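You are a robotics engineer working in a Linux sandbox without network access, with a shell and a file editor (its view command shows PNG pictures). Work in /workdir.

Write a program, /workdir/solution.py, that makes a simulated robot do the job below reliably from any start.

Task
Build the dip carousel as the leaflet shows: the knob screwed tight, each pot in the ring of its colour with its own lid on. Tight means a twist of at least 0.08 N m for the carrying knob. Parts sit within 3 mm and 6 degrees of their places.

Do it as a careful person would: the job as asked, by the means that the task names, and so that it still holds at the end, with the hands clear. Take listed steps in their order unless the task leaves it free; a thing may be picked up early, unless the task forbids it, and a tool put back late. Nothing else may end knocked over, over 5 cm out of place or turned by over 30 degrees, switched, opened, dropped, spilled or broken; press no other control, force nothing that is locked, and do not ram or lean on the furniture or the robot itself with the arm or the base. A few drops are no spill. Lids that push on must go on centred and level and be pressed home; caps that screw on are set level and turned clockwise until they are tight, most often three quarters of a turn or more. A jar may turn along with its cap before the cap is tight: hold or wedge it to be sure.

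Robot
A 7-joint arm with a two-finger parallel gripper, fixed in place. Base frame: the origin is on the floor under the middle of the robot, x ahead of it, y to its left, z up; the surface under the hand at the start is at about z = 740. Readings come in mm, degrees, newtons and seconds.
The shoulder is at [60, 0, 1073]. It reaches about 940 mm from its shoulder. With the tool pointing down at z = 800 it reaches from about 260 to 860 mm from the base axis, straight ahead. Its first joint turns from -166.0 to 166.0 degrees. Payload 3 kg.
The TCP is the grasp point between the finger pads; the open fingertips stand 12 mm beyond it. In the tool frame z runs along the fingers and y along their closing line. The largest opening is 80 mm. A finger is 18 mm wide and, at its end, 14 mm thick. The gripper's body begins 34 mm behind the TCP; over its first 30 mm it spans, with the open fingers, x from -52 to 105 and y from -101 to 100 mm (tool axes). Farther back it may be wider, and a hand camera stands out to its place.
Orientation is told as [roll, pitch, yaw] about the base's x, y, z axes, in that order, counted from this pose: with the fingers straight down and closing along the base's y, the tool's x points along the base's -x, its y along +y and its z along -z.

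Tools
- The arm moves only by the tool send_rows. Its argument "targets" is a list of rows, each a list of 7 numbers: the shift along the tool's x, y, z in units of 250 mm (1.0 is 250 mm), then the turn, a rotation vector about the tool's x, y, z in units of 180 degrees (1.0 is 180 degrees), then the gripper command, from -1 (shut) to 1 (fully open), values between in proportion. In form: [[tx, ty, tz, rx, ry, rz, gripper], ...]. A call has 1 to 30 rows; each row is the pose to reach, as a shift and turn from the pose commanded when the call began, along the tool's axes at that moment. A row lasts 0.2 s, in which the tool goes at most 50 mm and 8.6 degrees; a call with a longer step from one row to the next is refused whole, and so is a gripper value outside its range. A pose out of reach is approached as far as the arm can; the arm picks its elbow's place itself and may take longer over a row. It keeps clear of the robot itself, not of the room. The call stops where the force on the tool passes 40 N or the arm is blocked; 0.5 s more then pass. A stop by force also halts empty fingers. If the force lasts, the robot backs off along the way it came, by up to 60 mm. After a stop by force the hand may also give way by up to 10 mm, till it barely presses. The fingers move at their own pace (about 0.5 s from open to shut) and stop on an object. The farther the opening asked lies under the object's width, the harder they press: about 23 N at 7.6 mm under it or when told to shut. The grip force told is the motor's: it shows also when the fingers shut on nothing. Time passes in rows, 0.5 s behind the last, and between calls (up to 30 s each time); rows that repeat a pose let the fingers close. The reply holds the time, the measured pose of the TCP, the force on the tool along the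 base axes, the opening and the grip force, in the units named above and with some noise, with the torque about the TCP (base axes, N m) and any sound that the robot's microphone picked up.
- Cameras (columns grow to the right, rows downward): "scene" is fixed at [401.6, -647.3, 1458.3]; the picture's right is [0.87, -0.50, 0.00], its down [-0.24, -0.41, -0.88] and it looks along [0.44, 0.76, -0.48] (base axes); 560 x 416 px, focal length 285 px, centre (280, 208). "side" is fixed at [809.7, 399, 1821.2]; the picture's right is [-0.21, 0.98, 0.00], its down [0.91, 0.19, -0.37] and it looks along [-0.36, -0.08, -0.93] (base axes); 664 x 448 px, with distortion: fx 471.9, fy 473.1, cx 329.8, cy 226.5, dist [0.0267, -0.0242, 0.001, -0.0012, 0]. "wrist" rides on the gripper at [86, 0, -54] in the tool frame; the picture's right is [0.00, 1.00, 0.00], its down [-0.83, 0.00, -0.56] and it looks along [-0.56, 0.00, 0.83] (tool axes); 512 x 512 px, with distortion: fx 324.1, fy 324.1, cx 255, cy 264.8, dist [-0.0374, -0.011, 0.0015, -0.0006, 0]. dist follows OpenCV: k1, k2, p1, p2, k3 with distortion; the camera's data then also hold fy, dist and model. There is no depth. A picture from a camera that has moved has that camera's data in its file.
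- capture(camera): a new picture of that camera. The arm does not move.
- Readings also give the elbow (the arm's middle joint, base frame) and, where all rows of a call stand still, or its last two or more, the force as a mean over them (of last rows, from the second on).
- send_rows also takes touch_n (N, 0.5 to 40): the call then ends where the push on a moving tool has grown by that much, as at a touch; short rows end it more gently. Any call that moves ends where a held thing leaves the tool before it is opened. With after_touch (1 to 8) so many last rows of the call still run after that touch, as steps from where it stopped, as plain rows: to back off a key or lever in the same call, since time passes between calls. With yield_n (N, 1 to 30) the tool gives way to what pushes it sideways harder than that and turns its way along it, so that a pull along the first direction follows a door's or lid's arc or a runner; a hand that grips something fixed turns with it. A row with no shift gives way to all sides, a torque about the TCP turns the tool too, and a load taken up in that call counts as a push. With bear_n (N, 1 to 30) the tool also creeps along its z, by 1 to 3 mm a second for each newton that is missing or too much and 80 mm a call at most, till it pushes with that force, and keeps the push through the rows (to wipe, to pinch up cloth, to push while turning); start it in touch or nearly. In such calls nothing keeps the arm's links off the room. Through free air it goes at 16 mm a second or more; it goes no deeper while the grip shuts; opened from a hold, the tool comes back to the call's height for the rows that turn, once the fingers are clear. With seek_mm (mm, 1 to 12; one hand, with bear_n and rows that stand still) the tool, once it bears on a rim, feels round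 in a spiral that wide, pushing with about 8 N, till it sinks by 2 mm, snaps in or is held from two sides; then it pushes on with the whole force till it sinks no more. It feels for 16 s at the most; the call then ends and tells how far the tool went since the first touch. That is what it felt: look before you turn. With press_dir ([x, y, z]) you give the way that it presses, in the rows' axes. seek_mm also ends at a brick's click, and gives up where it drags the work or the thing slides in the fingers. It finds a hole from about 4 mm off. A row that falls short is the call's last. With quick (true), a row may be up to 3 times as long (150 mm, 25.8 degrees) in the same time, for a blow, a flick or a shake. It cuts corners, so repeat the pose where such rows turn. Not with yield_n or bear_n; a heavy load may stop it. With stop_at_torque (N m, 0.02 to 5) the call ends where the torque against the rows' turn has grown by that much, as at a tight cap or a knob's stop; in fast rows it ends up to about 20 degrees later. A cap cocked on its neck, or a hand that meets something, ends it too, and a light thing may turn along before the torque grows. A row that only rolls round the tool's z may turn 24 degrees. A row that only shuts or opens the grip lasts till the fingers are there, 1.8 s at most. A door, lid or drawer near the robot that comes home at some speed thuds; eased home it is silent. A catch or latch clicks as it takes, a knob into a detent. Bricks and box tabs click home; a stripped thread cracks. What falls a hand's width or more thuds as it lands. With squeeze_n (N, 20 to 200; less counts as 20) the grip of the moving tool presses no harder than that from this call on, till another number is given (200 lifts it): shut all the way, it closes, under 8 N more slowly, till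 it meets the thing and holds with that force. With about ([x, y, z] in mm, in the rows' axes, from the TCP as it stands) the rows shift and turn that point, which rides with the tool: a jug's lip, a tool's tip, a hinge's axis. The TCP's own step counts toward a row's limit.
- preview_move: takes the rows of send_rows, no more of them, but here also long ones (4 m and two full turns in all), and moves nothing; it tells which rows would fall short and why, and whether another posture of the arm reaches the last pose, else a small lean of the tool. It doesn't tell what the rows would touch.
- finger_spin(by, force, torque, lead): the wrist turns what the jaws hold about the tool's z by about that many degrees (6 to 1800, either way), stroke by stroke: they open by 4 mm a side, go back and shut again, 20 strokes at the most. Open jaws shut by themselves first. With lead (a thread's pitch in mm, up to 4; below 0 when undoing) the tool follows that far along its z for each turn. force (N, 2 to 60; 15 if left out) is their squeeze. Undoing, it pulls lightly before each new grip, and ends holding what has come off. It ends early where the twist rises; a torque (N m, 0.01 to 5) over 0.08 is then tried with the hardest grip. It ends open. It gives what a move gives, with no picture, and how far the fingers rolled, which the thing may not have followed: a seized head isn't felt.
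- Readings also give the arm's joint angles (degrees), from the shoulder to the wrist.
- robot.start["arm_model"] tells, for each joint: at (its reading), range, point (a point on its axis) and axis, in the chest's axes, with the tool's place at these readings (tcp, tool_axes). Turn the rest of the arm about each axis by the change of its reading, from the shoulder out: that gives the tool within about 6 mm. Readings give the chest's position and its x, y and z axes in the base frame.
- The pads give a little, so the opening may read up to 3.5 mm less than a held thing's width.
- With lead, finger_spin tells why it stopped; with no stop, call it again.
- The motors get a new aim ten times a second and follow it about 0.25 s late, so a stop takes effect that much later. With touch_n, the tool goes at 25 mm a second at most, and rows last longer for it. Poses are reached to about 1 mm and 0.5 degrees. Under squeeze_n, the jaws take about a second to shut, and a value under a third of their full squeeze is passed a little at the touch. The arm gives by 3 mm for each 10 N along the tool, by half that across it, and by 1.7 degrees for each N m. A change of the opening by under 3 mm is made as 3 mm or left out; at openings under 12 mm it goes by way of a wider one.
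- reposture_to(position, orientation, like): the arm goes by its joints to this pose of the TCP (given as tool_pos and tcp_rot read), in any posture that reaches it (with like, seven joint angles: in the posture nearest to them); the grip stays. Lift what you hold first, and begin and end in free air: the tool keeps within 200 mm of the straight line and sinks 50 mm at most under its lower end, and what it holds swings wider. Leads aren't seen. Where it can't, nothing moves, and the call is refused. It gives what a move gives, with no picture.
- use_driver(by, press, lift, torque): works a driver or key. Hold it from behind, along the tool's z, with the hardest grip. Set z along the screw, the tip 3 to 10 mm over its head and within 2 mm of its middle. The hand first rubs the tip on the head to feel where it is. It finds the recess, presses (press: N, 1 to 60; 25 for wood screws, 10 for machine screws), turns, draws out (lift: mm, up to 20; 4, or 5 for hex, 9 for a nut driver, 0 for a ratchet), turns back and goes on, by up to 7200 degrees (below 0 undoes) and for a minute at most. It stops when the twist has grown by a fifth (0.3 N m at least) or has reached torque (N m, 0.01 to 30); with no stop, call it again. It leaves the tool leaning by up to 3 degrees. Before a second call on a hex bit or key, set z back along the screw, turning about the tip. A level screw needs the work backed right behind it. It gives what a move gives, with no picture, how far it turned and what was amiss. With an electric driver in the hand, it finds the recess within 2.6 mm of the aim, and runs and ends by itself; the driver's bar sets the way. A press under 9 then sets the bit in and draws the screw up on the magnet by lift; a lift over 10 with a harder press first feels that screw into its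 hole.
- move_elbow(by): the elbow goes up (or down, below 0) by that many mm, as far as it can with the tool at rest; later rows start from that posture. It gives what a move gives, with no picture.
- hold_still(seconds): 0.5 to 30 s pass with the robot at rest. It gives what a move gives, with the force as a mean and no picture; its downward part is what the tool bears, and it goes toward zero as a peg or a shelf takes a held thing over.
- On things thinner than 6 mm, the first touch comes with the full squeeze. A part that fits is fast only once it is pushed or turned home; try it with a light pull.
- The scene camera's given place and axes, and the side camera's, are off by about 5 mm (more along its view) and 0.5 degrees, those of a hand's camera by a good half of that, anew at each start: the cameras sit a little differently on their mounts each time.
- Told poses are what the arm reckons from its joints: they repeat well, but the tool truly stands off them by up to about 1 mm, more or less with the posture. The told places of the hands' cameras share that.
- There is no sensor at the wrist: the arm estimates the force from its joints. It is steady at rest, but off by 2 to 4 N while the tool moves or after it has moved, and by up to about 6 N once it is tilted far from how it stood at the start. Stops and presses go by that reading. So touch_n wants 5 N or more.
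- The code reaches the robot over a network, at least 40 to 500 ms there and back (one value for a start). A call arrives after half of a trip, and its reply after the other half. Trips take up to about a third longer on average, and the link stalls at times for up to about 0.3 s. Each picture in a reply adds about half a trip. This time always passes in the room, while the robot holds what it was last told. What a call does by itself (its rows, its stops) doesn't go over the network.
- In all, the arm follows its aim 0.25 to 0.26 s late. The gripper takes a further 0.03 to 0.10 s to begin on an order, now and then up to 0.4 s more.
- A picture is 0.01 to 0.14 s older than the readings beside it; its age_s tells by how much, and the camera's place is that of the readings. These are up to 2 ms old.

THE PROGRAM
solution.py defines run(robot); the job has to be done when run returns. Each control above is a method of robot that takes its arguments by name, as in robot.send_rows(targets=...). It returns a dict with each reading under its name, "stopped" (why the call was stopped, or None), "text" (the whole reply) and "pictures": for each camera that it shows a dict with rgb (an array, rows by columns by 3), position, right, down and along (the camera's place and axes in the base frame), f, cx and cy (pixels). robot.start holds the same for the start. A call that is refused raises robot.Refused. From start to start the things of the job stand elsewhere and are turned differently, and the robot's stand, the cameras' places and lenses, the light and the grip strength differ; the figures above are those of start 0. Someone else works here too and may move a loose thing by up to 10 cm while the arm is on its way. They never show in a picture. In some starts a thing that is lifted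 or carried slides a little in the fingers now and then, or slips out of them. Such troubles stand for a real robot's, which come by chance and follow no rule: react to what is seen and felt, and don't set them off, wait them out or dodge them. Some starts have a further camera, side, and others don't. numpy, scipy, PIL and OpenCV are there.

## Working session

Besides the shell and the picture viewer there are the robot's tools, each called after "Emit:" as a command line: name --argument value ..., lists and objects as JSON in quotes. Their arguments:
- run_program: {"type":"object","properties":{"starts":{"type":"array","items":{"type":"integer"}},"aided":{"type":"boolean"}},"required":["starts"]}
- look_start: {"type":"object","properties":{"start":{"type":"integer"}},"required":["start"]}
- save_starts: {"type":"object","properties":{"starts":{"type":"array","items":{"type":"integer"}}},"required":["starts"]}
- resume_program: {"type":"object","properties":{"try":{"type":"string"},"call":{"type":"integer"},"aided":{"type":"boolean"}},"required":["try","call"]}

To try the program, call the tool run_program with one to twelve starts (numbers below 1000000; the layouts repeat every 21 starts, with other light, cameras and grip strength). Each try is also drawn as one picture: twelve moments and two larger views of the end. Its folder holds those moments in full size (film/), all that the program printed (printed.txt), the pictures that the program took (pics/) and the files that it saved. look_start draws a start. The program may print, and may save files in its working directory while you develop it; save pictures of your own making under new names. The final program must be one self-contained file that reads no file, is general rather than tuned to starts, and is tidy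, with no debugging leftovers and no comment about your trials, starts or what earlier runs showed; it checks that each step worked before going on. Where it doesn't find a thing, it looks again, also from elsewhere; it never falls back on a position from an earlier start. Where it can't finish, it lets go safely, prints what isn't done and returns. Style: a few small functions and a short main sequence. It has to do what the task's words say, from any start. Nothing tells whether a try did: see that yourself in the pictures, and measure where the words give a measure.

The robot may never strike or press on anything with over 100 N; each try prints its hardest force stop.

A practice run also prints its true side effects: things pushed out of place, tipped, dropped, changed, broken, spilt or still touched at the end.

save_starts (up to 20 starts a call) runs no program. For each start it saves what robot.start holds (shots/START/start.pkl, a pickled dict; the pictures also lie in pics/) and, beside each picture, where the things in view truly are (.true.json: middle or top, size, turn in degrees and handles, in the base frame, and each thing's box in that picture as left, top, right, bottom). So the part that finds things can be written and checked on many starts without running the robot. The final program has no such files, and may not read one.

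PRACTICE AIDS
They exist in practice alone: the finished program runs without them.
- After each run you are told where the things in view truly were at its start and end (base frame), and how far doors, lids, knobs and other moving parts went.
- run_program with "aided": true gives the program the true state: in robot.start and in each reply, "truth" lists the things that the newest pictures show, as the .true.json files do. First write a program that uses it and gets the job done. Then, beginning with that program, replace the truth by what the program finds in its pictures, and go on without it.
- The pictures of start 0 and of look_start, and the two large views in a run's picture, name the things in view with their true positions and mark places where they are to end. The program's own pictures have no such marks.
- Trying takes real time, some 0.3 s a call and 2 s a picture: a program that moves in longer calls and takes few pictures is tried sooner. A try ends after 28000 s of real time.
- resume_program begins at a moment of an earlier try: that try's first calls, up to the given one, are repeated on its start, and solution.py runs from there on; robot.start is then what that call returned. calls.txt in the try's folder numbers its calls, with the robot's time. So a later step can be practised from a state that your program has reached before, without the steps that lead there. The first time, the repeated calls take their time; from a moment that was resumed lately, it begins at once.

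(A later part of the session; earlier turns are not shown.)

```bash
cd /workdir && cat src/10_head.py src/20_arm.py src/30_parts.py
```

```text
"""Builds the dip carousel: bearing, turntable, spacer, dish and knob on the rod, then pots and lids.

Lengths are in mm and angles in degrees. Everything is found with the wrist camera, by fitting
the parts' outlines to the edges in its pictures.
"""
from collections import Counter
from contextlib import suppress
from dataclasses import dataclass, field, replace
from functools import lru_cache
from itertools import combinations_with_replacement, cycle, product

import cv2
import numpy as np
from scipy import ndimage
from scipy.optimize import linear_sum_assignment
from scipy.spatial.transform import Rotation

TABLE = 740.0
LOOKOUT = 1060.0   # the height from which the table is surveyed
UP = np.array([0.0, 0.0, 1.0])


class Setback(Exception):
    """A step did not work out; it may be tried again."""


def turn(axes, degrees):
    return Rotation.from_euler(axes, degrees, degrees=True).as_matrix()


def unit(v):
    return v / np.maximum(np.linalg.norm(v, axis=-1, keepdims=True), 1e-9)


def heading(degrees):
    return np.array([np.cos(np.radians(degrees)), np.sin(np.radians(degrees)), 0.0])


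def bearing_of(v):
    return np.degrees(np.arctan2(v[1], v[0]))


def wrap(degrees, middle=0.0):
    return (degrees - middle + 180) % 360 - 180 + middle


def at_height(point, z):
    return np.array([point[0], point[1], z], float)


def circle(radius, z=0.0):
    angle = np.radians(np.arange(0, 360, 5))
    return np.stack([radius * np.cos(angle), radius * np.sin(angle), 0 * angle + z], 1)


# ---------------------------------------------------------------- the arm

SHOULDER = np.array([60.0, 0.0, 1073.0])
UPPER_ARM, FOREARM, WRIST_BACK, WRIST_ASIDE = 326.6, 392.8, 207.0, 88.0
SHORTEST, LONGEST = 222.0, 714.0   # from the shoulder to the wrist
INNER_ARC = 480.0   # the distance from the shoulder at which the hand has room to turn
TOOL_DOWN = np.diag([-1.0, 1.0, -1.0])


def azimuth(point):
    return bearing_of(point - SHOULDER)


def radius_of(point):
    return np.linalg.norm((point - SHOULDER)[:2])


def polar(radius, angle, z):
    return at_height(SHOULDER + radius * heading(angle), z)


@lru_cache(maxsize=4096)
def tool_axes(yaw, tilt):
    return turn("yz", [tilt, yaw]) @ TOOL_DOWN


@dataclass(frozen=True)
class Pose:
    """A pose of the tool with level jaws; a positive tilt raises the camera's side."""
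    pos: np.ndarray
    yaw: float
    tilt: float

    @property
    def axes(self):
        return tool_axes(self.yaw, self.tilt)

    def at(self, z):
        return replace(self, pos=at_height(self.pos, z))

    def raised(self, dz):
        return self.at(self.pos[2] + dz)

    def drawn_in(self, radius):
        return replace(self, pos=polar(min(radius, radius_of(self.pos)), azimuth(self.pos), self.pos[2]))

    def holding(self, part):
        """The part in the frame of the tool in this pose."""
        return part.seen_from(self.pos, self.axes)

    def posture(self):
        """Estimate, with the elbow up: the wrist's centre, the forearm's direction, the stretch, joints 6 and 7."""
        along = self.axes[:, 2]
        hub = self.pos - WRIST_BACK * along
        forearm, spans = unit(hub - SHOULDER), []
        for _ in range(3):
            aside = -unit(forearm - (forearm @ along) * along)
            wrist = hub + WRIST_ASIDE * aside
            span = np.linalg.norm(wrist - SHOULDER)
            spans.append(span)
            bend = np.arccos(min((FOREARM**2 + span**2 - UPPER_ARM**2) / (2 * FOREARM * span), 1))
            pitch = np.arcsin((wrist[2] - SHOULDER[2]) / span) - bend - np.radians(12.1)
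            forearm = np.cos(pitch) * heading(azimuth(wrist)) + np.sin(pitch) * UP
        joint6 = np.degrees(np.arccos(forearm @ along)) * np.sign(aside @ (SHOULDER - hub))
        return wrist, forearm, spans[0], joint6, wrap(-bearing_of(aside @ self.axes), -45)

    def within_reach(self):
        """The pose, shifted towards or away from the shoulder as far as the arm's length demands."""
        pose, out = self, heading(azimuth(self.pos))
        while pose.posture()[2] > LONGEST:
            pose = replace(pose, pos=pose.pos - 2 * out)
        while pose.posture()[2] < SHORTEST:
            pose = replace(pose, pos=pose.pos + 2 * out)
        return pose

    def unwound(self):
        """The same pose, its yaw counted so that turning to it keeps joint 7 in its range."""
        return replace(self, yaw=wrap(self.yaw, azimuth(self.pos) - self.posture()[4]))


def sweep(start, goal, step=30.0):
    """Poses from start to goal, in an arc round the shoulder."""
    far = max(abs(wrap(goal.yaw - start.yaw)), abs(goal.tilt - start.tilt)) > 12 or \
        np.linalg.norm((goal.pos - start.pos)[:2]) > 50
    goal = goal.unwound() if far else replace(goal, yaw=wrap(goal.yaw, start.yaw))
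    ends = np.array([[radius_of(p.pos), azimuth(p.pos), p.pos[2], p.yaw, p.tilt] for p in (start, goal)])
    change = ends[1] - ends[0]
    length = np.linalg.norm([change[0], np.radians(change[1]) * ends[:, 0].max(), change[2]])
    count = int(max(length / step, np.hypot(*change[3:]) / 6)) + 1
    poses = [Pose(polar(*row[:3]), *row[3:]) for row in np.linspace(*ends, count + 1)[1:]]
    return [pose.within_reach() for pose in poses] if far or length > 60 else poses


def path(start, *goals):
    poses = [start]
    for goal in goals:
        poses += sweep(poses[-1], goal)
    return poses


class Arm:
    """Moves the tool through poses given in the base frame."""

    def __init__(self, robot):
        self.robot = robot
        self.opening = 80.0
        self.note(robot.start)

    def note(self, reply, aim=None):
        """Takes in a reply. The commanded pose is the last aim, drawn towards the measured pose."""
        self.reply = reply
        self.pos = np.array(reply["tool_pos"], float)
        self.axes = turn("xyz", reply["tcp_rot"]) @ TOOL_DOWN
        self.width = reply["width"]
        pos, self.aim_axes = self.pos, self.axes
        if aim is not None and not reply["stopped"]:
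            miss = Rotation.from_matrix(aim.axes.T @ self.axes).as_rotvec()
            if np.linalg.norm(self.pos - aim.pos) < 2.5 and np.linalg.norm(miss) < 0.025:
                pos = aim.pos + 0.3 * (self.pos - aim.pos)
                self.aim_axes = aim.axes @ Rotation.from_rotvec(0.3 * miss).as_matrix()
        yaw = wrap(bearing_of(self.aim_axes[:, 1]) - 90, azimuth(pos) - reply["joint angles"][6])
        self.pose = Pose(pos, yaw, np.degrees(np.arctan2(self.aim_axes[2, 0], -self.aim_axes[2, 2])))

    def row_to(self, pose):
        """The shift and the turn from the commanded pose to that one, in the units of a row."""
        rotation = Rotation.from_matrix(self.aim_axes.T @ pose.axes).as_rotvec()
        return np.r_[self.aim_axes.T @ (pose.pos - self.pose.pos) / 250, rotation / np.pi]

    def follow(self, poses, **options):
        """Runs through the poses, one row each. Returns False where the arm was stopped or fell short."""
        for first in range(0, len(poses), 24):
            batch = poses[first:first + 24]
            rows = np.array([self.row_to(pose) for pose in batch])
            pieces = int(max(np.linalg.norm(rows[0, :3]) / 0.18, np.linalg.norm(rows[0, 3:]) / 0.045)) + 1
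            rows = np.r_[np.linspace(0 * rows[0], rows[0], pieces + 1)[1:-1], rows]
            targets = [[*row, self.opening / 40 - 1] for row in rows.tolist()]
            self.note(self.robot.send_rows(targets=targets, **options), batch[-1])
            skew = Rotation.from_matrix(self.axes.T @ batch[-1].axes).magnitude()
            if self.reply["stopped"] or np.linalg.norm(self.pos - batch[-1].pos) > 6 or skew > 0.05:
                return False
        return True

    def move(self, *goals):
        poses = path(self.pose, *goals)
        if not self.follow(poses[1:] + poses[-1:]):
            raise Setback(f"the arm did not get to its pose ({self.reply['stopped'] or 'out of reach'})")

    def feel(self, goal, force, step=4.0, **options):
        """Moves slowly towards the goal. Returns True where the tool met something on the way."""
        return not self.follow(sweep(self.pose, goal, step), touch_n=force, **options)

    def jaws(self, opening):
        self.opening = float(np.clip(opening, 0, 80))
        self.follow([self.pose] * 2)

    def rise(self, z):
        if self.pos[2] < z - 2:
            self.move(self.pose.at(z))

    def unwind(self):
        """Brings the arm back to its usual posture, high above the table, where it has twisted itself."""
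        joints = self.reply["joint angles"]
        if abs(joints[2]) > 45 or abs(joints[4]) > 100:
            with suppress(Setback):
                self.rise(LOOKOUT + 40)
                self.move(self.pose.drawn_in(INNER_ARC))
            angle = azimuth(self.pos)
            dbg("unwind", joints, self.pos)  #dbg
            self.note(self.robot.reposture_to(position=polar(450, angle, LOOKOUT + 40).tolist(),
                                              orientation=[0, 0, wrap(angle + 45)],
                                              like=[angle, -10, 0, 135, 0, 55, -45]))
            dbg("unwound", self.reply["joint angles"], self.pos)  #dbg


# ---------------------------------------------------------------- the parts


@dataclass(frozen=True)
class Shape:
    """A solid of revolution. Heights count from its underside, along its axis."""
    profile: tuple        # corners (radius, height) of its cross-section
    rims: tuple           # the corners that show as edges in a picture
    drums: tuple          # cylinders (radius, from, to) that enclose it
    stances: dict         # the leans in which it can rest, and for each the height at which the jaws take it
    steady: float = 8.0   # the largest lean from which it settles upright
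    rounded: tuple = ()   # the rims that show from afar only where they bound the part's picture

    @property
    def radius(self):
        return max(r for r, _ in self.profile)

    @property
    def height(self):
        return max(z for _, z in self.profile)


SHAPES = {
    "foot": Shape(((0, 0), (80, 0), (80, 23), (77, 26), (4, 26), (4, 131), (2.8, 132), (0, 132)),
                  (1, 2, 3, 4, 5), ((80, 0, 26), (4, 26, 132)), {}),
    "bearing": Shape(((5, 0), (21.9, 0), (21.9, 14), (5, 14)),
                     (0, 1, 2, 3), ((22, 0, 14),), {0: 14, 90: 7}, 45),
    "turntable": Shape(((5, 0), (103.7, 0), (103.7, 9), (14.9, 9), (14.9, 26), (5, 26)),
                       (1, 2, 3, 4, 5), ((104, 0, 9), (15, 9, 26)), {0: 23}),
    "ring": Shape(((26.5, 0), (30.3, 0), (30.3, 8), (26.5, 8)),
                  (0, 1, 2, 3), ((30.5, 0, 8),), {0: 14}),
    "spacer": Shape(((5, 0), (12.9, 0), (12.9, 50), (5, 50)),
                    (0, 1, 2, 3), ((13, 0, 50),), {0: 42, 90: 38}),
    "dish": Shape(((5, 0), (29.9, 0), (32.9, 14), (29.8, 14), (27, 4.6), (5, 4.6)),
                  (0, 1, 2, 3, 4, 5), ((33, 0, 14),), {0: 14, 180: 7}, 98),
    "knob": Shape(((4.8, 0), (10.8, 0), (10.8, 13.2), (16, 20.9), (16, 34.1), (11.1, 39.1), (0, 39.1), (0, 16),
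                   (4.8, 16)), (0, 1, 2, 3, 4, 5), ((11, 0, 13), (16, 13, 39)), {0: 29, 90: 29, 180: 25},
                  rounded=(2, 3, 4, 5)),
    "pot": Shape(((0, 0), (24, 0), (24, 44), (21.6, 44), (21.6, 3), (0, 3)),
                 (1, 2, 3), ((24, 0, 44),), {0: 40, 90: 32, 180: 8}, 15),
    "lid": Shape(((0, 0), (20, 0), (20, 6), (25, 6), (25, 9.2), (7, 14.7), (7, 26.8), (5, 29.4), (0, 29.4)),
                 (1, 3, 4, 5, 7), ((25, 0, 13.5), (7, 13.5, 29.4)), {0: 28, 136: 7.5}, 65),
}
COLOURS = ("red", "yellow", "green", "blue", "purple")
HUES = {"red": 0, "brown": 19, "yellow": 50, "green": 135, "blue": 219, "purple": 264}
FINISHES = {"turntable": ("yellow",), "knob": ("brown",), "pot": COLOURS, "lid": COLOURS}   # the others are grey
RING_CIRCLE = 70.0
STACK = ("bearing", "turntable", "spacer", "dish", "knob")
ORDER = (*STACK, *(f"{colour} {kind}" for kind in ("pot", "lid") for colour in COLOURS))
SEAT_HEIGHTS = {"bearing": 26, "turntable": 40, "spacer": 66, "dish": 116, "knob": 129, "pot": 49.5, "lid": 87.5}
STANCES = [(kind, 0) for kind in SEAT_HEIGHTS] + [("knob", 90)]   # how the parts lie ready for use
ROD_TOP = TABLE + 132
MOUTHS = {"pot": TABLE + 57, "lid": TABLE + 93}   # where these enter their seats; all others enter at the rod's top
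TIGHT_KNOB, PITCH = TABLE + 122, 1.25


@dataclass
class Part:
    kind: str
    pos: np.ndarray                                          # the middle of its underside
    frame: np.ndarray = field(default_factory=np.eye(3).copy)
    colour: str = ""
    rings: tuple = ()                                        # a turntable's rings, in its own frame
    support: float = 0.0                                     # the share of its outline that the pictures show
    evidence: float = 0.0                                    # how much more of it they show than chance would

    @property
    def name(self):
        return f"{self.colour} {self.kind}".strip()

    @property
    def shape(self):
        return SHAPES[self.kind]

    @property
    def merit(self):
        return self.support * self.evidence

    @property
    def axis(self):
        return self.frame[:, 2]

    @property
    def centre(self):
        return self.pos + self.axis * self.shape.height / 2

    @property
    def lean(self):
        return np.degrees(np.arccos(np.clip(self.axis[2], -1, 1)))

    @property
    def stance(self):
        return min(self.shape.stances, key=lambda lean: abs(lean - self.lean))

    @property
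    def bottom(self):
        level = np.linalg.norm(self.axis[:2])
        return self.pos[2] + min(z * self.axis[2] - r * level for r, z in self.shape.profile)

    def carried(self, pos, axes):
        """The part in the base frame, where it is given in a frame at pos with these axes."""
        return replace(self, pos=pos + axes @ self.pos, frame=axes @ self.frame)

    def seen_from(self, pos, axes):
        """The part in a frame at pos with these axes."""
        return replace(self, pos=(self.pos - pos) @ axes, frame=axes.T @ self.frame)

    def turned(self, rotation, centre):
        """The part, turned by a rotation vector and with its middle at centre."""
        frame = Rotation.from_rotvec(rotation).as_matrix() @ self.frame
        return replace(self, pos=centre - frame[:, 2] * self.shape.height / 2, frame=frame)

    def resting(self, spot, level):
        """The part, turned as it is, over that spot on a level surface."""
        return replace(self, pos=self.pos + at_height(spot - self.centre, level - self.bottom))

    def settled(self):
        """The part in the stance that it takes when it is let go; None where that is left to chance."""
        lean = 0 if self.lean <= self.shape.steady else self.stance
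        if abs(self.lean - lean) > (10 if lean else self.shape.steady):
            return None
        return replace(self, frame=turn("yz", [lean, bearing_of(self.axis)]), rings=()).resting(self.centre, TABLE)

    def overlaps(self, other):
        apart = np.abs(self.centre - other.centre)
        return (np.linalg.norm(apart[:2]) < 0.8 * (self.shape.radius + other.shape.radius)
                and self.columns()[0, 3] < other.columns()[0, 4] - 2)

    def columns(self):
        """Upright cylinders (x, y, radius, bottom, top) that enclose the part."""
        level, rise = np.linalg.norm(self.axis[:2]), abs(self.axis[2])
        rows = []
        for radius, low, high in self.shape.drums:
            half = (high - low) / 2
            x, y, z = self.pos + self.axis * (low + half)
            wide = min(np.hypot(radius, half), radius + half * level)
            tall = half * rise + radius * level
            rows.append((x, y, wide, z - tall, z + tall))
        if self.kind == "turntable":
            rows.append((*self.pos[:2], RING_CIRCLE + 30.5, self.pos[2], self.pos[2] + 17))
        return np.array(rows)


def part_named(name):
    colour, _, kind = name.rpartition(" ")
    return Part(kind, np.zeros(3), colour=colour)


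def columns_of(parts):
    return np.concatenate([part.columns() for part in parts] + [np.zeros((0, 5))])


def in_solid(profile, radius, z):
    inside = np.zeros(radius.shape, bool)
    for (r0, z0), (r1, z1) in zip(profile, profile[1:] + profile[:1]):
        if z0 != z1:
            inside ^= ((z0 > z) != (z1 > z)) & (radius < r0 + (z - z0) * (r1 - r0) / (z1 - z0))
    return inside


def outline(part, eye):
    """Points and tangents of the part's rims and flanks, as far as they can be seen from the eye."""
    profile, frame = part.shape.profile, part.frame
    eye = (eye - part.pos) @ frame
    points, tangents = [], []
    for i in part.shape.rims:
        radius, z = profile[i]
        angle = np.linspace(0, 2 * np.pi, int(np.clip(2.5 * radius, 14, 90)), endpoint=False)
        if i in part.shape.rounded and np.linalg.norm(eye) > 200:
            aside = eye[0] * np.cos(angle) + eye[1] * np.sin(angle) - radius
            below, above = ((h - z) * aside - (r - radius) * (eye[2] - z) for r, h in (profile[i - 1], profile[i + 1]))
            angle = angle[below * above > 0]
        points.append(np.stack([radius * np.cos(angle), radius * np.sin(angle), 0 * angle + z], 1))
        tangents.append(np.stack([-np.sin(angle), np.cos(angle), 0 * angle], 1))
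    for (r0, z0), (r1, z1) in zip(profile, profile[1:]):
        if z1 - z0 < 4:
            continue
        cosine = (r0 + (r1 - r0) / (z1 - z0) * (eye[2] - z0)) / max(np.linalg.norm(eye[:2]), 1e-6)
        for side in (-1, 1) if abs(cosine) < 0.8 else ():
            out = heading(bearing_of(eye) + side * np.degrees(np.arccos(cosine)))
            count = int((z1 - z0) / 3)
            edge = out * (r1 - r0) + UP * (z1 - z0)
            points.append(out * r0 + UP * z0 + (np.arange(count)[:, None] + 0.5) / count * edge)
            tangents.append(np.tile(unit(edge), (count, 1)))
    points, tangents = np.concatenate(points), np.concatenate(tangents)
    rays = points[:, None] + unit(eye - points)[:, None] * np.geomspace(0.8, 100, 24)[:, None]
    seen = ~in_solid(profile, np.hypot(rays[..., 0], rays[..., 1]) + 0.1, rays[..., 2]).any(1)
    pieces = [(points[seen], tangents[seen])] + [outline(ring, eye) for ring in part.rings]
    points, tangents = map(np.concatenate, zip(*pieces))
    return points @ frame.T + part.pos, tangents @ frame.T


def hidden(points, eye, columns):
    """Which points have one of the upright cylinders between them and the eye."""
    rise = np.maximum(eye[2] - points[:, 2:], 1e-6)
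    first = np.clip((columns[:, 3] - points[:, 2:]) / rise, 0, 1)
    last = np.clip((columns[:, 4] - 1 - points[:, 2:]) / rise, 0, 1)
    way = (eye - points)[:, None, :2]
    gap = columns[:, :2] - points[:, None, :2]
    nearest = np.clip((gap * way).sum(2) / np.maximum((way * way).sum(2), 1e-6), first, last)
    return ((np.linalg.norm(gap - nearest[..., None] * way, axis=2) < columns[:, 2]) & (last > first)).any(1)
```

```bash
cd /workdir && cat src/40_vision.py
```

```text
# ---------------------------------------------------------------- seeing

NO_COLUMNS = np.zeros((0, 5))
CLEAR = 0.3     # the least support with which a part counts as seen
CHANCE = 0.22   # the support that a misplaced outline may gather
GREY = 0.23     # the strongest tint that the light gives to something grey
PALE = 0.14     # the weakest tint of something coloured


class Camera:
    """The wrist camera: its told place on the tool, and what is learnt about it from the foot."""

    def __init__(self, picture, arm):
        self.place = (np.array(picture["position"]) - arm.pos) @ arm.axes
        axes = np.stack([picture["right"], picture["down"], picture["along"]], 1)
        self.axes = Rotation.from_matrix(arm.axes.T @ axes).as_matrix()
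        self.mount = np.zeros(6)   # shift and turn against its told place
        self.white = np.zeros(3)   # the marble's colour, as logarithms


def finger_boxes(opening):
    """The fingers as boxes (low corner, high corner) in the tool frame."""
    half = opening / 2
    right = [((-9.5, half, -9), (9.5, half + 14.5, 12)),
             ((-10.5, half + 8, -19), (10.5, half + 21, -9)),
             ((-11, half + 10, -35), (11, half + 27, -19))]
    return right + [((a[0], -b[1], a[2]), (b[0], -a[1], b[2])) for a, b in right]


def box_points(low, high, spacing=np.inf):
    """A lattice of points on the faces of a box, corners included."""
    ticks = [np.linspace(a, b, int((b - a) / spacing) + 2) for a, b in zip(low, high)]
    points = np.stack(np.meshgrid(*ticks), -1).reshape(-1, 3)
    return points[(np.isclose(points, low) | np.isclose(points, high)).any(1)]


class View:
    """One wrist picture without distortion."""

    def __init__(self, picture, arm, camera):
        self.camera = camera
        self.told_eye, self.told_axes = arm.pos + arm.axes @ camera.place, arm.axes @ camera.axes
        self.lens = np.array([[picture["f"], 0, picture["cx"]],
                              [0, picture.get("fy", picture["f"]), picture["cy"]], [0, 0, 1]])
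        rgb = np.asarray(picture["rgb"], np.float32)
        size = rgb.shape[1::-1]
        maps = cv2.initUndistortRectifyMap(self.lens, np.array(picture.get("dist", [0.0] * 5), float), None,
                                           self.lens, size, cv2.CV_32FC1)
        straight = cv2.remap(rgb, *maps, cv2.INTER_CUBIC, borderMode=cv2.BORDER_REPLICATE)
        self.rgb = cv2.GaussianBlur(np.clip(straight, 0, 255), (0, 0), 0.7)
        self.grain = float(np.median(np.linalg.norm(self.rgb[:, 2:] - self.rgb[:, :-2], axis=2)))
        self.valid = np.zeros(rgb.shape[:2], np.uint8)
        self.valid[3:-3, 3:-3] = 1
        margin = 1.0 if camera.mount.any() else 4.0
        for low, high in finger_boxes(arm.width):
            corners = box_points(np.subtract(low, margin), np.add(high, margin))
            self.paint(self.valid, corners @ arm.axes.T + arm.pos, 0)

    @property
    def eye(self):
        return self.told_eye + self.told_axes @ self.camera.mount[:3]

    @property
    def axes(self):
        return self.told_axes @ cv2.Rodrigues(self.camera.mount[3:])[0]

    def project(self, points):
        rays = (points - self.eye) @ self.axes @ self.lens.T
        return rays[..., :2] / np.maximum(rays[..., 2:], 1e-3)

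    def paint(self, image, points, value):
        """Fills the convex hull of the points' pictures."""
        if ((points - self.eye) @ self.axes[:, 2]).min() > 5:
            cv2.fillConvexPoly(image, cv2.convexHull(np.round(self.project(points)).astype(np.int32)), value)

    def shows(self, pixels):
        column, row = np.clip(np.round(pixels), 0, np.array(self.valid.shape[::-1]) - 1).astype(int).T
        return self.valid[row, column] > 0

    def frames(self, part):
        """Whether some of the part may be in the picture."""
        ray = (part.centre - self.eye) @ self.axes
        return ray[2] > 0 and np.abs(ray[:2]).max() < 0.8 * ray[2] + 1.3 * part.shape.radius

    def sample(self, pixels):
        pixels = pixels.astype(np.float32)
        return cv2.remap(self.rgb, pixels[..., 0], pixels[..., 1], cv2.INTER_LINEAR)

    def onto(self, image, grid, z):
        """The image as it lies on the level plane at height z."""
        plane = np.array([[grid.cell, 0, grid.corner[0]], [0, grid.cell, grid.corner[1]], [0, 0, z]], float)
        plane[:, 2] -= self.eye
        mapping = self.lens @ self.axes.T @ plane
        flat = cv2.warpPerspective(image, mapping, grid.size, flags=cv2.INTER_LINEAR | cv2.WARP_INVERSE_MAP)
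        depth = mapping[2, 0] * np.arange(grid.size[0]) + mapping[2, 1] * np.arange(grid.size[1])[:, None]
        flat[depth + mapping[2, 2] < 1] = 0
        return flat

    def edges(self, part, reach, blockers):
        """For each point of the outline: its normal in the picture, the way to the edge there, and its clarity."""
        points, tangents = outline(part, self.eye)
        pixels = self.project(points)
        keep = self.shows(pixels) & ~hidden(points, self.eye, blockers)
        if keep.sum() < 8:
            return None
        points, pixels = points[keep], pixels[keep]
        along = unit(self.project(points + 0.1 * tangents[keep]) - pixels)
        normals = along[:, ::-1] * [1, -1]
        steps = np.arange(-reach - 1.5, reach + 1.6, 0.5)
        across = pixels[:, None] + normals[:, None] * steps[:, None]
        ahead, behind = self.sample(across + along[:, None]), self.sample(across - along[:, None])
        values = (ahead + behind + self.sample(across)) / 3
        slope = np.linalg.norm(values[:, 4:] - values[:, :-4], axis=2)
        skew = np.linalg.norm(ahead - behind, axis=2)[:, 2:-2]
        floor = 1.5 * self.grain + 0.06 * values.mean((1, 2))[:, None]
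        clarity = slope**2 / (slope**2 + 4 * skew**2 + floor**2)
        peaks = (slope[:, 1:-1] >= slope[:, 2:]) & (slope[:, 1:-1] > slope[:, :-2])
        merit = peaks * clarity[:, 1:-1] * np.exp(-(steps[3:-3] / reach)**2)
        rows, best = np.arange(len(points)), merit.argmax(1)
        left, middle, right = (slope[rows, best + i] for i in range(3))
        curvature = np.minimum(left - 2 * middle + right, -1e-6)
        offsets = steps[3:-3][best] + 0.25 * np.clip((left - right) / curvature, -1, 1)
        return points, normals, offsets, clarity[rows, best + 1] * peaks[rows, best]


@dataclass
class Grid:
    """A raster over the table; columns run along x and rows along y."""
    corner: np.ndarray
    size: tuple
    cell: float

    @staticmethod
    def around(centre, half, cell):
        count = int(2 * half / cell) + 1
        return Grid(np.array(centre[:2]) - half, (count, count), cell)

    def point(self, column, row, z):
        return at_height(self.corner + self.cell * np.array([column, row]), z)

    def places(self):
        return self.corner + self.cell * np.indices(self.size).T


def fit(views, part, freedom, reaches=(5, 3, 2), blockers=NO_COLUMNS, frame=np.eye(3), calibrate=False):
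    """The part moved so that its outline meets the pictures' edges.

    freedom: how far it is expected to be off, in shifts along and turns about the axes of `frame`.
    With calibrate, the camera's mount is corrected too.
    """
    views = [view for view in views if view.frames(part)]
    spread = np.array([*freedom[:3], *np.radians(freedom[3:]), *np.multiply([4, 4, 4, 0.01, 0.01, 0.01], calibrate)])
    moved = np.zeros(12)
    for reach in reaches:
        rows, offsets, weights = [], [], []
        for view in views:
            found = view.edges(part, reach, blockers)
            if found is None:
                continue
            points, normals, offset, clarity = found
            local = (points - view.eye) @ view.axes
            slope = np.c_[normals, -(normals * local[:, :2]).sum(1) / local[:, 2]] * view.lens[0, 0] / local[:, 2:]
            pull = slope @ view.axes.T
            rows.append(np.c_[pull @ frame, np.cross(points - part.centre, pull) @ frame,
                              -slope, -np.cross(local, slope)])
            offsets.append(offset)
            weights.append(clarity**2)
        if not rows:
            break
        rows, offsets, weights = np.concatenate(rows) * spread, np.concatenate(offsets), np.concatenate(weights)
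        step = np.zeros(12)
        for scale in (reach, reach / 2, reach / 4, reach / 4):
            weight = 0.3 * weights / (1 + ((offsets - rows @ step) / scale)**2)**2
            step = np.linalg.solve((rows.T * weight) @ rows + np.eye(12), rows.T @ (weight * offsets) - moved)
        moved += step
        step = step * spread
        part = part.turned(frame @ step[3:6], part.centre + frame @ step[:3])
        views[0].camera.mount += step[6:]
    return rated(views, part, blockers)


def rated(views, part, blockers=NO_COLUMNS):
    """The part with the support and the evidence that the pictures' edges give it."""
    found = [edges for edges in (view.edges(part, 1.5, blockers) for view in views) if edges is not None]
    hits = np.concatenate([[]] + [clarity * np.exp(-(offsets / 1.5)**2) for _, _, offsets, clarity in found])
    return replace(part, support=hits.sum() / (len(hits) + 10), evidence=(hits - CHANCE).sum())


def colours_at(views, points, blockers=NO_COLUMNS):
    """The logarithms of the colours in which the views show the points."""
    colours = [np.zeros((0, 3))]
    for view in views:
        pixels = view.project(points)
        keep = view.shows(pixels) & ~hidden(points, view.eye, blockers)
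        if keep.any():
            colours.append(np.log(view.sample(pixels[None, keep])[0] + 8))
    return np.concatenate(colours)


def chroma(colours):
    """Colours without their brightness: the direction is the hue, the length its strength."""
    return colours @ np.array([[1, 0], [-0.5, 0.866], [-0.5, -0.866]], np.float32)


def tint_of(views, part, blockers=NO_COLUMNS):
    profile = np.array(part.shape.profile, float)
    middles = [(r, z) for r, z in (profile + np.roll(profile, -1, 0)) / 2 if r > part.shape.radius / 2]
    points = np.concatenate([circle(r, z)[::3] for r, z in middles]) @ part.frame.T + part.pos
    colours = colours_at(views, points, blockers)
    return np.median(chroma(colours - views[0].camera.white), 0) if len(colours) else np.zeros(2)


def painted(views, part, blockers=NO_COLUMNS):
    """The part under the name that its colour gives it; None where no such part has that colour."""
    if part.kind == "foot":
        return part
    finishes, tint = FINISHES.get(part.kind), tint_of(views, part, blockers)
    if finishes is None:
        return part if np.linalg.norm(tint) < GREY else None
    colour = min(HUES if part.kind == "knob" else COLOURS, key=lambda name: abs(wrap(HUES[name] - bearing_of(tint))))
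    if np.linalg.norm(tint) < PALE or colour not in finishes:
        return None
    return replace(part, colour=colour if finishes is COLOURS else "")


def looks_like(views, part, name, blockers):
    return getattr(painted(views, part, blockers), "name", None) == name


def mouth_amiss(views, part, blockers):
    """Whether the part is a pot whose mouth, which is darker than its rim, is covered or shows at its other end."""
    votes = 0
    for view, (z, side) in product(views if part.kind == "pot" else (), ((part.shape.height, 1), (0, -1))):
        rim, inside = (circle(radius, z) @ part.frame.T + part.pos for radius in (22.8, 17))
        seen = np.all([view.shows(view.project(ring)) & ~hidden(ring, view.eye, blockers) for ring in (rim, inside)], 0)
        facing = side * unit(view.eye - rim.mean(0)) @ part.axis
        if facing > 0.25 and seen.sum() > 20:
            shade = np.median(colours_at([view], rim[seen]) - colours_at([view], inside[seen]))
            votes += side * facing * seen.sum() * (np.clip(shade, 0, 0.6) - 0.2)
    return votes < 0


def edge_field(views, grid, z):
    """On the plane at height z: the doubled direction of the edges, weighted by how well the views agree."""
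    total, count = np.zeros((*grid.size[::-1], 2), np.float32), np.full(grid.size[::-1], 0.3, np.float32)
    for view in views:
        valid = cv2.erode(view.onto(view.valid, grid, z), np.ones((3, 3), np.uint8))
        x, y, wide, tall = cv2.boundingRect(valid)
        if not wide:
            continue
        window = Grid(grid.corner + grid.cell * np.array([x, y]), (wide, tall), grid.cell)
        blur = 0.4 * grid.cell * view.lens[0, 0] / max(view.eye[2] - z, 60)
        flat = view.onto(np.log(cv2.GaussianBlur(view.rgb, (0, 0), blur) + 20), window, z)
        dx, dy = (cv2.Sobel(flat, -1, *order, scale=0.25) for order in ((1, 0), (0, 1)))
        xx, yy, xy = (np.einsum("ijk,ijk->ij", a, b) for a, b in ((dx, dx), (dy, dy), (dx, dy)))
        crop = np.s_[y:y + tall, x:x + wide]
        total[crop] += np.stack([xx - yy, 2 * xy], -1) * (valid[crop] / (xx + yy + 0.01))[..., None]
        count[crop] += valid[crop]
    return total / count[..., None]


def contours(part):
    """The part's edges as seen from above, as closed polygons, each at about one height."""
    rims = [part.shape.profile[i] for i in part.shape.rims]
    if abs(part.axis[2]) > 0.5:
        low = min(z * part.axis[2] for _, z in rims)
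        return [circle(r, z) @ part.frame.T + part.pos for r, z in rims if r > 10 or z * part.axis[2] > low]
    across = unit(np.cross(UP, part.axis))
    return [part.pos + np.array([z * part.axis + side * r * across for side in (1, -1) for r, z in rims[::side]])]


def resemblance(edges, polygon, cell):
    """For each cell of an edge field: how well the polygon, put there, lies along the edges."""
    half = int(np.abs(polygon[:, :2]).max() / cell) + 2
    kernel = np.zeros((2 * half + 1, 2 * half + 1, 2), np.float32)
    for start, end in zip(polygon, np.roll(polygon, -1, 0)):
        side = np.linalg.norm(end - start)
        cells = np.round(np.linspace(start, end, int(side) + 1, endpoint=False) / cell + half).astype(int)
        np.add.at(kernel, (cells[:, 1], cells[:, 0]), -heading(2 * bearing_of(end - start))[:2] * side / len(cells))
    kernel /= np.linalg.norm(kernel, axis=2).sum()
    return sum(cv2.filter2D(np.ascontiguousarray(edges[..., i]), -1, kernel[..., i]) for i in (0, 1))


def matches(views, grid, model, fields):
    """Scores and copies of the model at the places where its contours meet the edges."""
    model, scores = replace(model, pos=model.pos - at_height(model.centre, 0)), []
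    for polygon in contours(model):
        z = 2 * round(polygon[:, 2].mean() / 2)
        if z not in fields:
            fields[z] = edge_field(views, grid, z)
        scores.append(resemblance(fields[z], polygon, grid.cell))
    score = np.mean(scores, 0)
    rows, columns = np.nonzero((score == cv2.dilate(score, np.ones((7, 7), np.uint8))) & (score > 0.15))
    return [(score[row, column], replace(model, pos=model.pos + grid.point(column, row, 0)))
            for row, column in zip(rows, columns)]


def likeliest(scored, count):
    return [part for _, part in sorted(scored, key=lambda pair: -pair[0])[:count]]


def clearest(parts):
    return max(parts, key=lambda part: part.support)


def refind(views, part, span, freedom, blockers=NO_COLUMNS):
    """The part, looked for within span of its last place."""
    grid = Grid.around(part.centre, span + part.shape.radius + 8, 1.5)
    near = [(score, guess) for score, guess in matches(views, grid, part, {})
            if np.linalg.norm(guess.centre - part.centre) < span]
    return clearest(fit(views, guess, freedom, (6, 4, 3, 2), blockers) for guess in [part] + likeliest(near, 3))


def proposals(views, grid, kind, lean, level, fields, count):
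    """The likeliest places of a part of that kind, lying with that lean on that level."""
    models = [Part(kind, np.zeros(3), turn("yz", [lean, angle])).resting(np.zeros(3), level)
              for angle in (range(0, 360, 20) if lean % 180 else [0])]
    return likeliest([pair for model in models for pair in matches(views, grid, model, fields)], count)


def best_attested(parts):
    return sorted((part for part in parts if part.support > CLEAR), key=lambda part: -part.merit)


def stands_free(views, part, blockers):
    """Whether the bare table shows round the part."""
    colours = colours_at(views, circle(part.shape.radius + 14)[::4] + at_height(part.centre, TABLE), blockers)
    return len(colours) > 0 and np.median(np.linalg.norm(chroma(colours - views[0].camera.white), axis=1)) < GREY


def candidates(views, grid, stances, blockers):
    """What may be parts on the table in the given stances (kind, lean), the best attested first."""
    fields = {}
    guesses = [painted(views, guess, blockers) for kind, lean in stances
               for guess in proposals(views, grid, kind, lean, TABLE, fields, 24)]
    return best_attested(fit(views, guess, (5, 5, 0, 0, 0, 15), blockers=blockers) for guess in guesses if guess)


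def variants(part):
    """Other ways in which a roughly fitted part may really lie."""
    turns = [10 * heading(angle) for angle in range(0, 360, 45)]
    if 50 < part.lean < 160:
        turns = [angle * UP for angle in range(0, 360, 30)]
        part = part.turned(np.radians(part.stance - part.lean) * unit(np.cross(UP, part.axis)), part.centre)
    return [part.turned(np.radians(rotation), part.centre + shift * part.axis)
            for rotation, shift in product(turns, (-6, 0, 6))]


def tumbled(views, grid, name, blockers):
    """What may be the named part in any stance and on top of anything, the best attested first."""
    def fitted(guesses, count):
        rough = [fit(views, guess, (5, 5, 6, 15, 15, 15), (7, 5, 4), blockers) for guess in guesses
                 if looks_like(views, guess, name, blockers)]
        return [fit(views, part, (3, 3, 3, 10, 10, 10), (4, 3, 3, 2, 2, 2), blockers)
                for part in sorted(rough, key=lambda part: -part.evidence)[:count]]

    model, fields, places = part_named(name), {}, []
    found = fitted([replace(guess, colour=model.colour) for level in TABLE + np.arange(0, 130, 12)
                    for lean in model.shape.stances
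                    for guess in proposals(views, grid, model.kind, lean, level, fields, 8)], 20)
    for _ in range(5):
        fresh = [part for part in found if all(np.linalg.norm(part.centre - place) > 3 for place in places)]
        for part in sorted(fresh, key=lambda part: -part.evidence)[:1]:
            places.append(part.centre)
            found += fitted(variants(part), 4)
    flipped = [part.turned(np.pi * part.frame[:, 0], part.centre) for part in found
               if mouth_amiss(views, part, blockers)]
    return best_attested(part for part in found + fitted(flipped, 4) if not mouth_amiss(views, part, blockers))


def find_rings(views, turntable, blockers):
    """The turntable's five rings by colour."""
    def rings(angle):
        places = [RING_CIRCLE * heading(angle + 72 * i) + 9 * UP for i in range(5)]
        return [Part("ring", place).carried(turntable.pos, turntable.frame) for place in places]

    angle = max(np.arange(0, 72, 1.2), key=lambda a: sum(rated(views, ring, blockers).support for ring in rings(a)))
    found = [fit(views, ring, (1.5, 1.5, 1.5, 0, 0, 0), (3, 2), blockers) for ring in rings(angle)]
    angles = [wrap(bearing_of((ring.pos - turntable.pos) @ turntable.frame) - 72 * i, angle)
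              for i, ring in enumerate(found)]
    angle = np.average(angles, weights=[ring.support**2 + 1e-6 for ring in found])
    hues = np.array([bearing_of(tint_of(views, ring, blockers)) for ring in found])
    _, order = linear_sum_assignment(np.abs(wrap(np.array([HUES[c] for c in COLOURS])[:, None] - hues)))
    return {colour: replace(rings(angle)[i], support=found[i].support) for colour, i in zip(COLOURS, order)}
```

```bash
cd /workdir && cat src/50_room.py src/55_plan.py
```

```text
# ---------------------------------------------------------------- room to move

CELL = 8.0    # of the map of the room
LINE_OFFSETS = np.arange(0, 761, CELL)   # from the foot, at which the table's ends are looked for
SILL = 70.0   # how far things may jut out from the wall behind the table, above what the views take in
DAYLIGHT = heading(HUES["blue"])[:2]   # the tint that the table takes where the lamps reach it less


def large_patches(mask, width, area):
    labels, _ = ndimage.label(ndimage.binary_opening(mask, np.ones((width, width))))
    return (np.bincount(labels.ravel())[labels] > area) & (labels > 0)


def bare(view, table_colour):
    """Where a view shows nothing but the table."""
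    shade = np.log(cv2.GaussianBlur(view.rgb, (0, 0), 1.2) + 8) - table_colour
    bright, tint = shade.mean(2), chroma(shade)
    tint = tint - np.clip(tint @ DAYLIGHT, 0, 0.07)[..., None] * DAYLIGHT
    plain = ((np.linalg.norm(tint, axis=2) < 0.045) & (bright > -0.7) & (bright < 0.5)
             & (np.hypot(*np.gradient(bright)) < 0.03) & (view.valid > 0))
    return 255 * ndimage.binary_dilation(large_patches(plain, 5, 2500)).astype(np.uint8)


def lines_across(angle, edges, places):
    """For each of the LINE_OFFSETS in that direction: how much edge lies along the line across it."""
    weights = CELL * edges @ heading(2 * angle)[:2]
    lengths = np.histogram(places @ heading(angle)[:2], np.r_[LINE_OFFSETS, np.inf], weights=weights)[0]
    return ndimage.gaussian_filter1d(lengths[:-1], 1)


def before_wall(angle, edges, places, parts_places):
    """How far the places lie before a wall in that direction: the outermost long line beyond the parts."""
    normal, lengths = heading(angle)[:2], lines_across(angle, edges, places)
    peaks = (lengths == ndimage.maximum_filter1d(lengths, 9)) & (lengths > max(0.55 * lengths.max(), 200))
    offsets = [offset for offset in LINE_OFFSETS[:-1][peaks] if offset > (parts_places @ normal).max()]
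    return max(offsets, default=np.inf) - places @ normal


def table_bounds(views, grid, parts, foot):
    """How far each cell lies within the table's near edge, before the wall behind it and before those at its sides."""
    edges, places = edge_field(views, grid, TABLE), grid.places() - foot.pos[:2]
    back = max(azimuth(foot.pos) + np.arange(120, 241), key=lambda angle: lines_across(angle, edges, places).max())
    near = LINE_OFFSETS[lines_across(back, edges, places).argmax()] - places @ heading(back)[:2]
    edges[near < 0] = 0
    left, far, right = (before_wall(back - angle, edges, places, columns_of(parts)[:, :2] - foot.pos[:2])
                        for angle in (90, 180, 270))
    return near, far, np.minimum(left, right)


class Clutter:
    """The walls, and what stands on the table besides the parts: the space that no view shows to be empty."""

    def __init__(self, views, parts, foot):
        self.grid = grid = Grid.around(foot.pos, LINE_OFFSETS[-1], CELL)
        table_colour = np.median(colours_at(views, np.r_[circle(110), circle(135)] + foot.pos), 0)
        levels = np.arange(TABLE, LOOKOUT - 50, CELL)
        empty = np.zeros((len(levels), *grid.size), bool)
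        for view in views:
            mask = bare(view, table_colour)
            empty |= np.array([view.onto(mask, grid, z) > 200 for z in levels])
        near, far, side = table_bounds(views, grid, parts, foot)
        heights = ndimage.grey_opening(np.cumprod(~empty, 0).sum(0), 2) * (near > 2 * CELL)
        for x, y, radius, _, top in columns_of(parts):
            gap = np.linalg.norm(grid.places() - [x, y], axis=2) - radius
            heights[(gap < 12) | ((gap < 60) & (TABLE + CELL * heights < top + 12))] = 0
        self.heights = heights  #dbg
        layers = np.arange(len(levels) + 14)[:, None, None]
        solid = (layers < heights) | (far < np.minimum(CELL * layers / 2, SILL)) | (side < 0)
        self.distances = ndimage.distance_transform_edt(~solid) - ndimage.distance_transform_edt(solid)

    def clearance(self, points):
        cells = np.moveaxis(points - self.grid.point(0, 0, TABLE), -1, 0)[::-1] / CELL
        return CELL * ndimage.map_coordinates(self.distances, cells, order=1, mode="nearest")


BODY_BOXES = [((-20, -101, -60), (20, 101, -34)), ((-31, -101, -105), (31, 101, -60)),
              ((-52, -16, -82), (-28, 16, -45)), ((-45, -45, -160), (45, 45, -105)),
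              ((-92, -32, -160), (-45, 32, -105))]
CAMERA_OUTLINE = [(30, -85), (76, -62), (96, -47), (110, -67), (90, -83), (30, -100)]
BODY = np.concatenate([box_points(low, high, 12) for low, high in BODY_BOXES] +
                      [np.linspace((a[0], y, a[1]), (b[0], y, b[1]), 6) for y in (-13, 0, 13)
                       for a, b in zip(CAMERA_OUTLINE, CAMERA_OUTLINE[1:])])
BALL = unit(box_points((-1, -1, -1), (1, 1, 1), 0.9))
SLACK = 7.0   # between an open finger and the part
FIRST_TURN = 60   # by which the knob is turned onto the thread before it is let go
BLOCKED = 10000   # the cost of a pose that is free at no height
YAWS = range(0, 360, 10)
TILTS = range(-55, 65, 5)
SLIDES, SHORTS = (0, 5, -5, 9, -9, 13, -13, 26, -26), (0, 4, 8)   # makeshift grips, for parts cramped or far off


@lru_cache(maxsize=64)
def finger_points(opening):
    return np.concatenate([box_points(low, high, 7) for low, high in finger_boxes(opening)])


def endwise(load):
    """Whether a part, given in the tool's frame, has its ends towards the fingers."""
    return abs(load.axis[1]) > 0.7


def girth(load):
    """How far apart the fingers are when they hold the part."""
    drums, height = load.shape.drums, -load.pos @ load.axis
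    return load.shape.height if endwise(load) else 2 * (drums[-1] if height > drums[-1][1] else drums[0])[0]


def opening_for(load):
    return min(girth(load) + 2 * SLACK, 80.0)


def distance(aside, above):
    """The distance from a cylinder, given the distances from its side and from its end."""
    return np.where((aside > 0) & (above > 0), np.hypot(aside, above), np.maximum(aside, above))


def gaps(points, columns):
    """For each column, its distance from the nearest of the points."""
    aside = np.linalg.norm(points[:, None, :2] - columns[:, :2], axis=2) - columns[:, 2]
    return distance(aside, points[:, 2:] - columns[:, 4]).min(0)


def body_gap(pose, load):
    """How far the gripper's body keeps from the table and from the part that it holds."""
    x, y, z = ((BODY - load.pos) @ load.frame).T
    own = [distance(np.hypot(x, y) - r, np.maximum(z - high, low - z)).min() for r, low, high in load.shape.drums]
    return min((BODY @ pose.axes[2]).min() + pose.pos[2] - TABLE, *own)


def tilt_cost(tilt):
    return 0.5 * min(abs(tilt), 10) + 0.003 * tilt**2 if abs(tilt) < 66 else np.inf


@dataclass
class Room:
    """Rates poses of the hand among the clutter and the parts' columns. It shuns poses in which a step failed."""
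    clutter: Clutter
    columns: np.ndarray
    snags: list

    def snags_near(self, pose):
        return sum(np.linalg.norm((snag.pos - pose.pos)[:2]) < 50 and pose.pos[2] < snag.pos[2] + 30
                   and abs(wrap(snag.yaw - pose.yaw)) < 35 for snag in self.snags)

    def margins(self, pose, opening, load=None):
        """How far the hand, with its wrist and its load, keeps from each part and from the clutter."""
        wrist, forearm, *_ = pose.posture()
        points = [np.r_[BODY, finger_points(opening), 60 * BALL - WRIST_BACK * UP] @ pose.axes.T + pose.pos,
                  wrist + 65 * BALL, wrist - 100 * forearm + 60 * BALL]
        if load is not None:
            for x, y, radius, bottom, _ in load.carried(pose.pos, pose.axes).columns():
                points += [circle(share * radius, bottom)[::3] + [x, y, 0] for share in (1, 0.7, 0.35)]
        points = np.concatenate(points)
        near = np.linalg.norm(self.columns[:, :2] - pose.pos[:2], axis=1) < 260 + self.columns[:, 2]
        return gaps(points, self.columns[near]), self.clutter.clearance(points).min()

    def cost(self, pose, part):
        """How awkward it is to hold the part, where it is, in that pose; infinite where that can't be done."""
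        load = pose.holding(part)
        own = body_gap(pose, load)
        cost = tilt_cost(pose.tilt) + max(8 - own, 0)**2 / 4 + 15 * self.snags_near(pose)
        for _, _, stretch, joint6, joint7 in (pose.posture(), pose.raised(70).posture()):
            if own < 3 or not (SHORTEST < stretch < LONGEST and 5 < joint6 < 165 and abs(joint7 + 45) < 152):
                return np.inf
            cost += max(stretch - LONGEST + 12, 0) / 4 + max(20 - joint6, 0) / 4 + abs(joint7 + 45) / 150
        parts, clutter = self.margins(pose, opening_for(load))
        if (parts < 1).any() or clutter < -30:
            return np.inf
        return cost + (np.maximum(14 - parts, 0)**2).sum() / 10 + max(20 - clutter, 0)**2 / 25

    def spot_cost(self, spot, radius):
        """How cramped or far off a place on the table is for a part of that radius."""
        free = min(*(np.linalg.norm(self.columns[:, :2] - spot[:2], axis=1) - self.columns[:, 2]),
                   self.clutter.clearance(at_height(spot, TABLE)[None])[0]) - radius
        return max(90 - free, 0)**2 / 150 + 100 * max(8 - free, 0) + abs(radius_of(spot) - 580) / 40

    def route(self, start, goal, opening, load=None):
        """Waypoints to the goal, in an arc or by way of a smaller one."""
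        def way_at(radius):
            corners = [end.drawn_in(radius).unwound() for end in (start, goal) if radius_of(end.pos) > radius]
            return self.lifted(path(start, *corners, goal), (start, goal), opening, load)

        best = cheapest(way_at(radius_of(end.pos)) for end in (start, goal))
        if best[0] > BLOCKED:
            best = cheapest([best, way_at(INNER_ARC)])
        return best[1] + [goal]

    def lifted(self, poses, ends, opening, load):
        """The cost of a way, and its poses raised clear of things. A load is carried no higher than it has to be."""
        levels = np.arange(min(end.pos[2] for end in ends), LOOKOUT + 70, 15)
        clear = [next((z for z in levels if self.free(pose.at(z).within_reach(), opening, load, ends)), None)
                 for pose in poses]
        needed = [z or LOOKOUT + 60 for z in clear]
        needed[0], needed[-1] = max(needed[0], ends[0].pos[2]), max(needed[-1], ends[1].pos[2])
        needed = ndimage.maximum_filter1d(needed, 2 * len(poses) if load is None else 3, mode="nearest")
        heights = np.minimum(np.maximum.accumulate(needed), np.maximum.accumulate(needed[::-1])[::-1])
        way = [pose.at(z).within_reach() for pose, z in zip(poses, heights)]
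        return BLOCKED * clear.count(None) + heights.max() + len(way), way

    def free(self, pose, opening, load=None, ends=()):
        parts, clutter = self.margins(pose, opening, load)
        least = min([15] + [self.margins(end, opening)[1] - 3 for end in ends
                            if np.linalg.norm((end.pos - pose.pos)[:2]) < 60])
        return clutter > least and (parts > 10).all() and not self.snags_near(pose)


def cheapest(options):
    return min(options, key=lambda option: option[0])


def tip_depth(tilt):
    """How far the fingertips reach below the grasp point."""
    return 12 * np.cos(np.radians(tilt)) + 9.5 * abs(np.sin(np.radians(tilt)))


def upright_tilt(load):
    """The tilt of the tool that brings a part, given in the tool's frame, upright."""
    return np.degrees(np.arctan2(load.axis[0], -load.axis[2]))


def grasp_pose(part, yaw, tilt, slide=0, short=0):
    """The pose that takes the part, with the fingertips clear of what lies under them; or one aside or short of it."""
    load, (base, *others) = Pose(part.pos, yaw, tilt).holding(part), part.shape.drums
    height = part.shape.height / 2 if endwise(load) else part.shape.stances[part.stance]
    if part.stance == 0 and others and base[0] > others[0][0]:
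        height = max(height, base[2] + tip_depth(upright_tilt(load)) + 2)
    pos = part.pos + part.axis * height
    pos = at_height(pos, max(pos[2], max(part.bottom, TABLE) + tip_depth(tilt) + 2))
    return Pose(pos + slide * heading(yaw) - short * tool_axes(yaw, tilt)[:, 2], yaw, tilt)


def pinched(load):
    """Whether the pads cover enough of the part's axis."""
    x, _, z = (load.pos + np.arange(0.5, load.shape.height)[:, None] * load.axis).T
    return ((np.abs(x) < 6) & (-9 < z) & (z < 12)).sum() >= 5


def best_grasp(room, part, onward):
    """The cost and the pose of the best grasp; onward(load) is the cost of what follows it."""
    if 8 < part.lean < 172:
        flat_ends = abs(part.lean - 90) < 15 and part.kind != "pot"
        choices = bearing_of(part.axis) + np.arange(0, 360, 90 if flat_ends else 180)[:, None]
    else:
        choices = [YAWS]
    best = np.inf, None
    for slide, short, tilt, yaws in product(SLIDES, SHORTS, sorted(TILTS, key=abs), choices):
        makeshift = 100 * (slide != 0) + abs(slide) + 5 * short
        if makeshift + tilt_cost(tilt) < best[0]:
            poses = [grasp_pose(part, yaw, tilt, slide, short) for yaw in yaws]
            if not makeshift or pinched(poses[0].holding(part)):
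                cost, pose = cheapest((makeshift + room.cost(pose, part), pose) for pose in poses)
                if cost < best[0]:
                    best = cheapest([best, (cost + onward(pose.holding(part)), pose)])
    return best


def seating_pose(load, place, yaw):
    """The pose that brings the load upright to that place."""
    pose = Pose(place, yaw, upright_tilt(load))
    return replace(pose, pos=place - pose.axes @ load.pos)


def release_height(seat, load):
    """Where the load is let go: on its seat, or as far down the rod as the palm allows."""
    return max(seat.pos[2], ROD_TOP - 29 + load.pos @ load.axis) if seat.kind in STACK else seat.pos[2]


def best_seating(room, load, seat):
    """The cost and the yaw of the best way to bring the load to its seat. The knob needs room to be turned."""
    if endwise(load) or tilt_cost(upright_tilt(load)) == np.inf:
        return np.inf, None
    seat = replace(seat, pos=at_height(seat.pos, release_height(seat, load)))
    costs = np.array([room.cost(seating_pose(load, seat.pos, yaw), seat) for yaw in YAWS])
    if seat.kind == "knob":
        costs = np.max([np.roll(costs, step) for step in range(FIRST_TURN // YAWS.step + 1)], 0)
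    return costs.min(), YAWS[costs.argmin()]


def on_table(load, spot, yaw, tilt):
    """The pose that brings the load onto that spot of the table, and the part as it then lies."""
    axes = tool_axes(yaw, tilt)
    part = load.carried(np.zeros(3), axes).resting(spot, TABLE)
    return Pose(part.pos - axes @ load.pos, yaw, tilt), part


def parking_tilts(load):
    """Costs and tilts for putting the load on the table, the best first: it should end in a handy stance."""
    exact = [wrap(upright_tilt(load) + side * lean) for lean in load.shape.stances for side in (1, -1)]
    options = [(np.inf, 0)]
    for tilt in {*TILTS, *exact}:
        pose, part = on_table(load, SHOULDER, 0, tilt)
        if body_gap(pose, load) > 5 and pose.pos[2] - tip_depth(tilt) > TABLE:
            rest = part.settled()
            cost = 300
            if rest is not None:
                cost = abs(part.lean - rest.lean) + rest.lean * ((rest.kind, rest.stance) not in STANCES)
            options.append((cost + tilt_cost(tilt), tilt))
    return sorted(options)


def best_parking(room, load, spots):
    """The pose that puts the load on one of the spots where it is easy to take again, and the part as it then lies."""
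    best = np.inf, None, None
    spots = sorted(((room.spot_cost(spot, load.shape.radius), spot) for spot in spots), key=lambda pair: pair[0])[:10]
    for (stance_cost, tilt), (spot_cost, spot), yaw in product(parking_tilts(load), spots, YAWS[::2]):
        cost = stance_cost + spot_cost
        if cost < best[0]:
            pose, part = on_table(load, spot, yaw, tilt)
            cost += room.cost(pose, part) - tilt_cost(tilt)
            if cost < best[0] and part.shape.steady < part.lean < 170:
                regrasps = (grasp_pose(part, bearing_of(part.axis), steep) for steep in (35, 45))
                cost += min(60, *(room.cost(regrasp, part) for regrasp in regrasps))
            best = cheapest([best, (cost, pose, part)])
    return best[1:]
```

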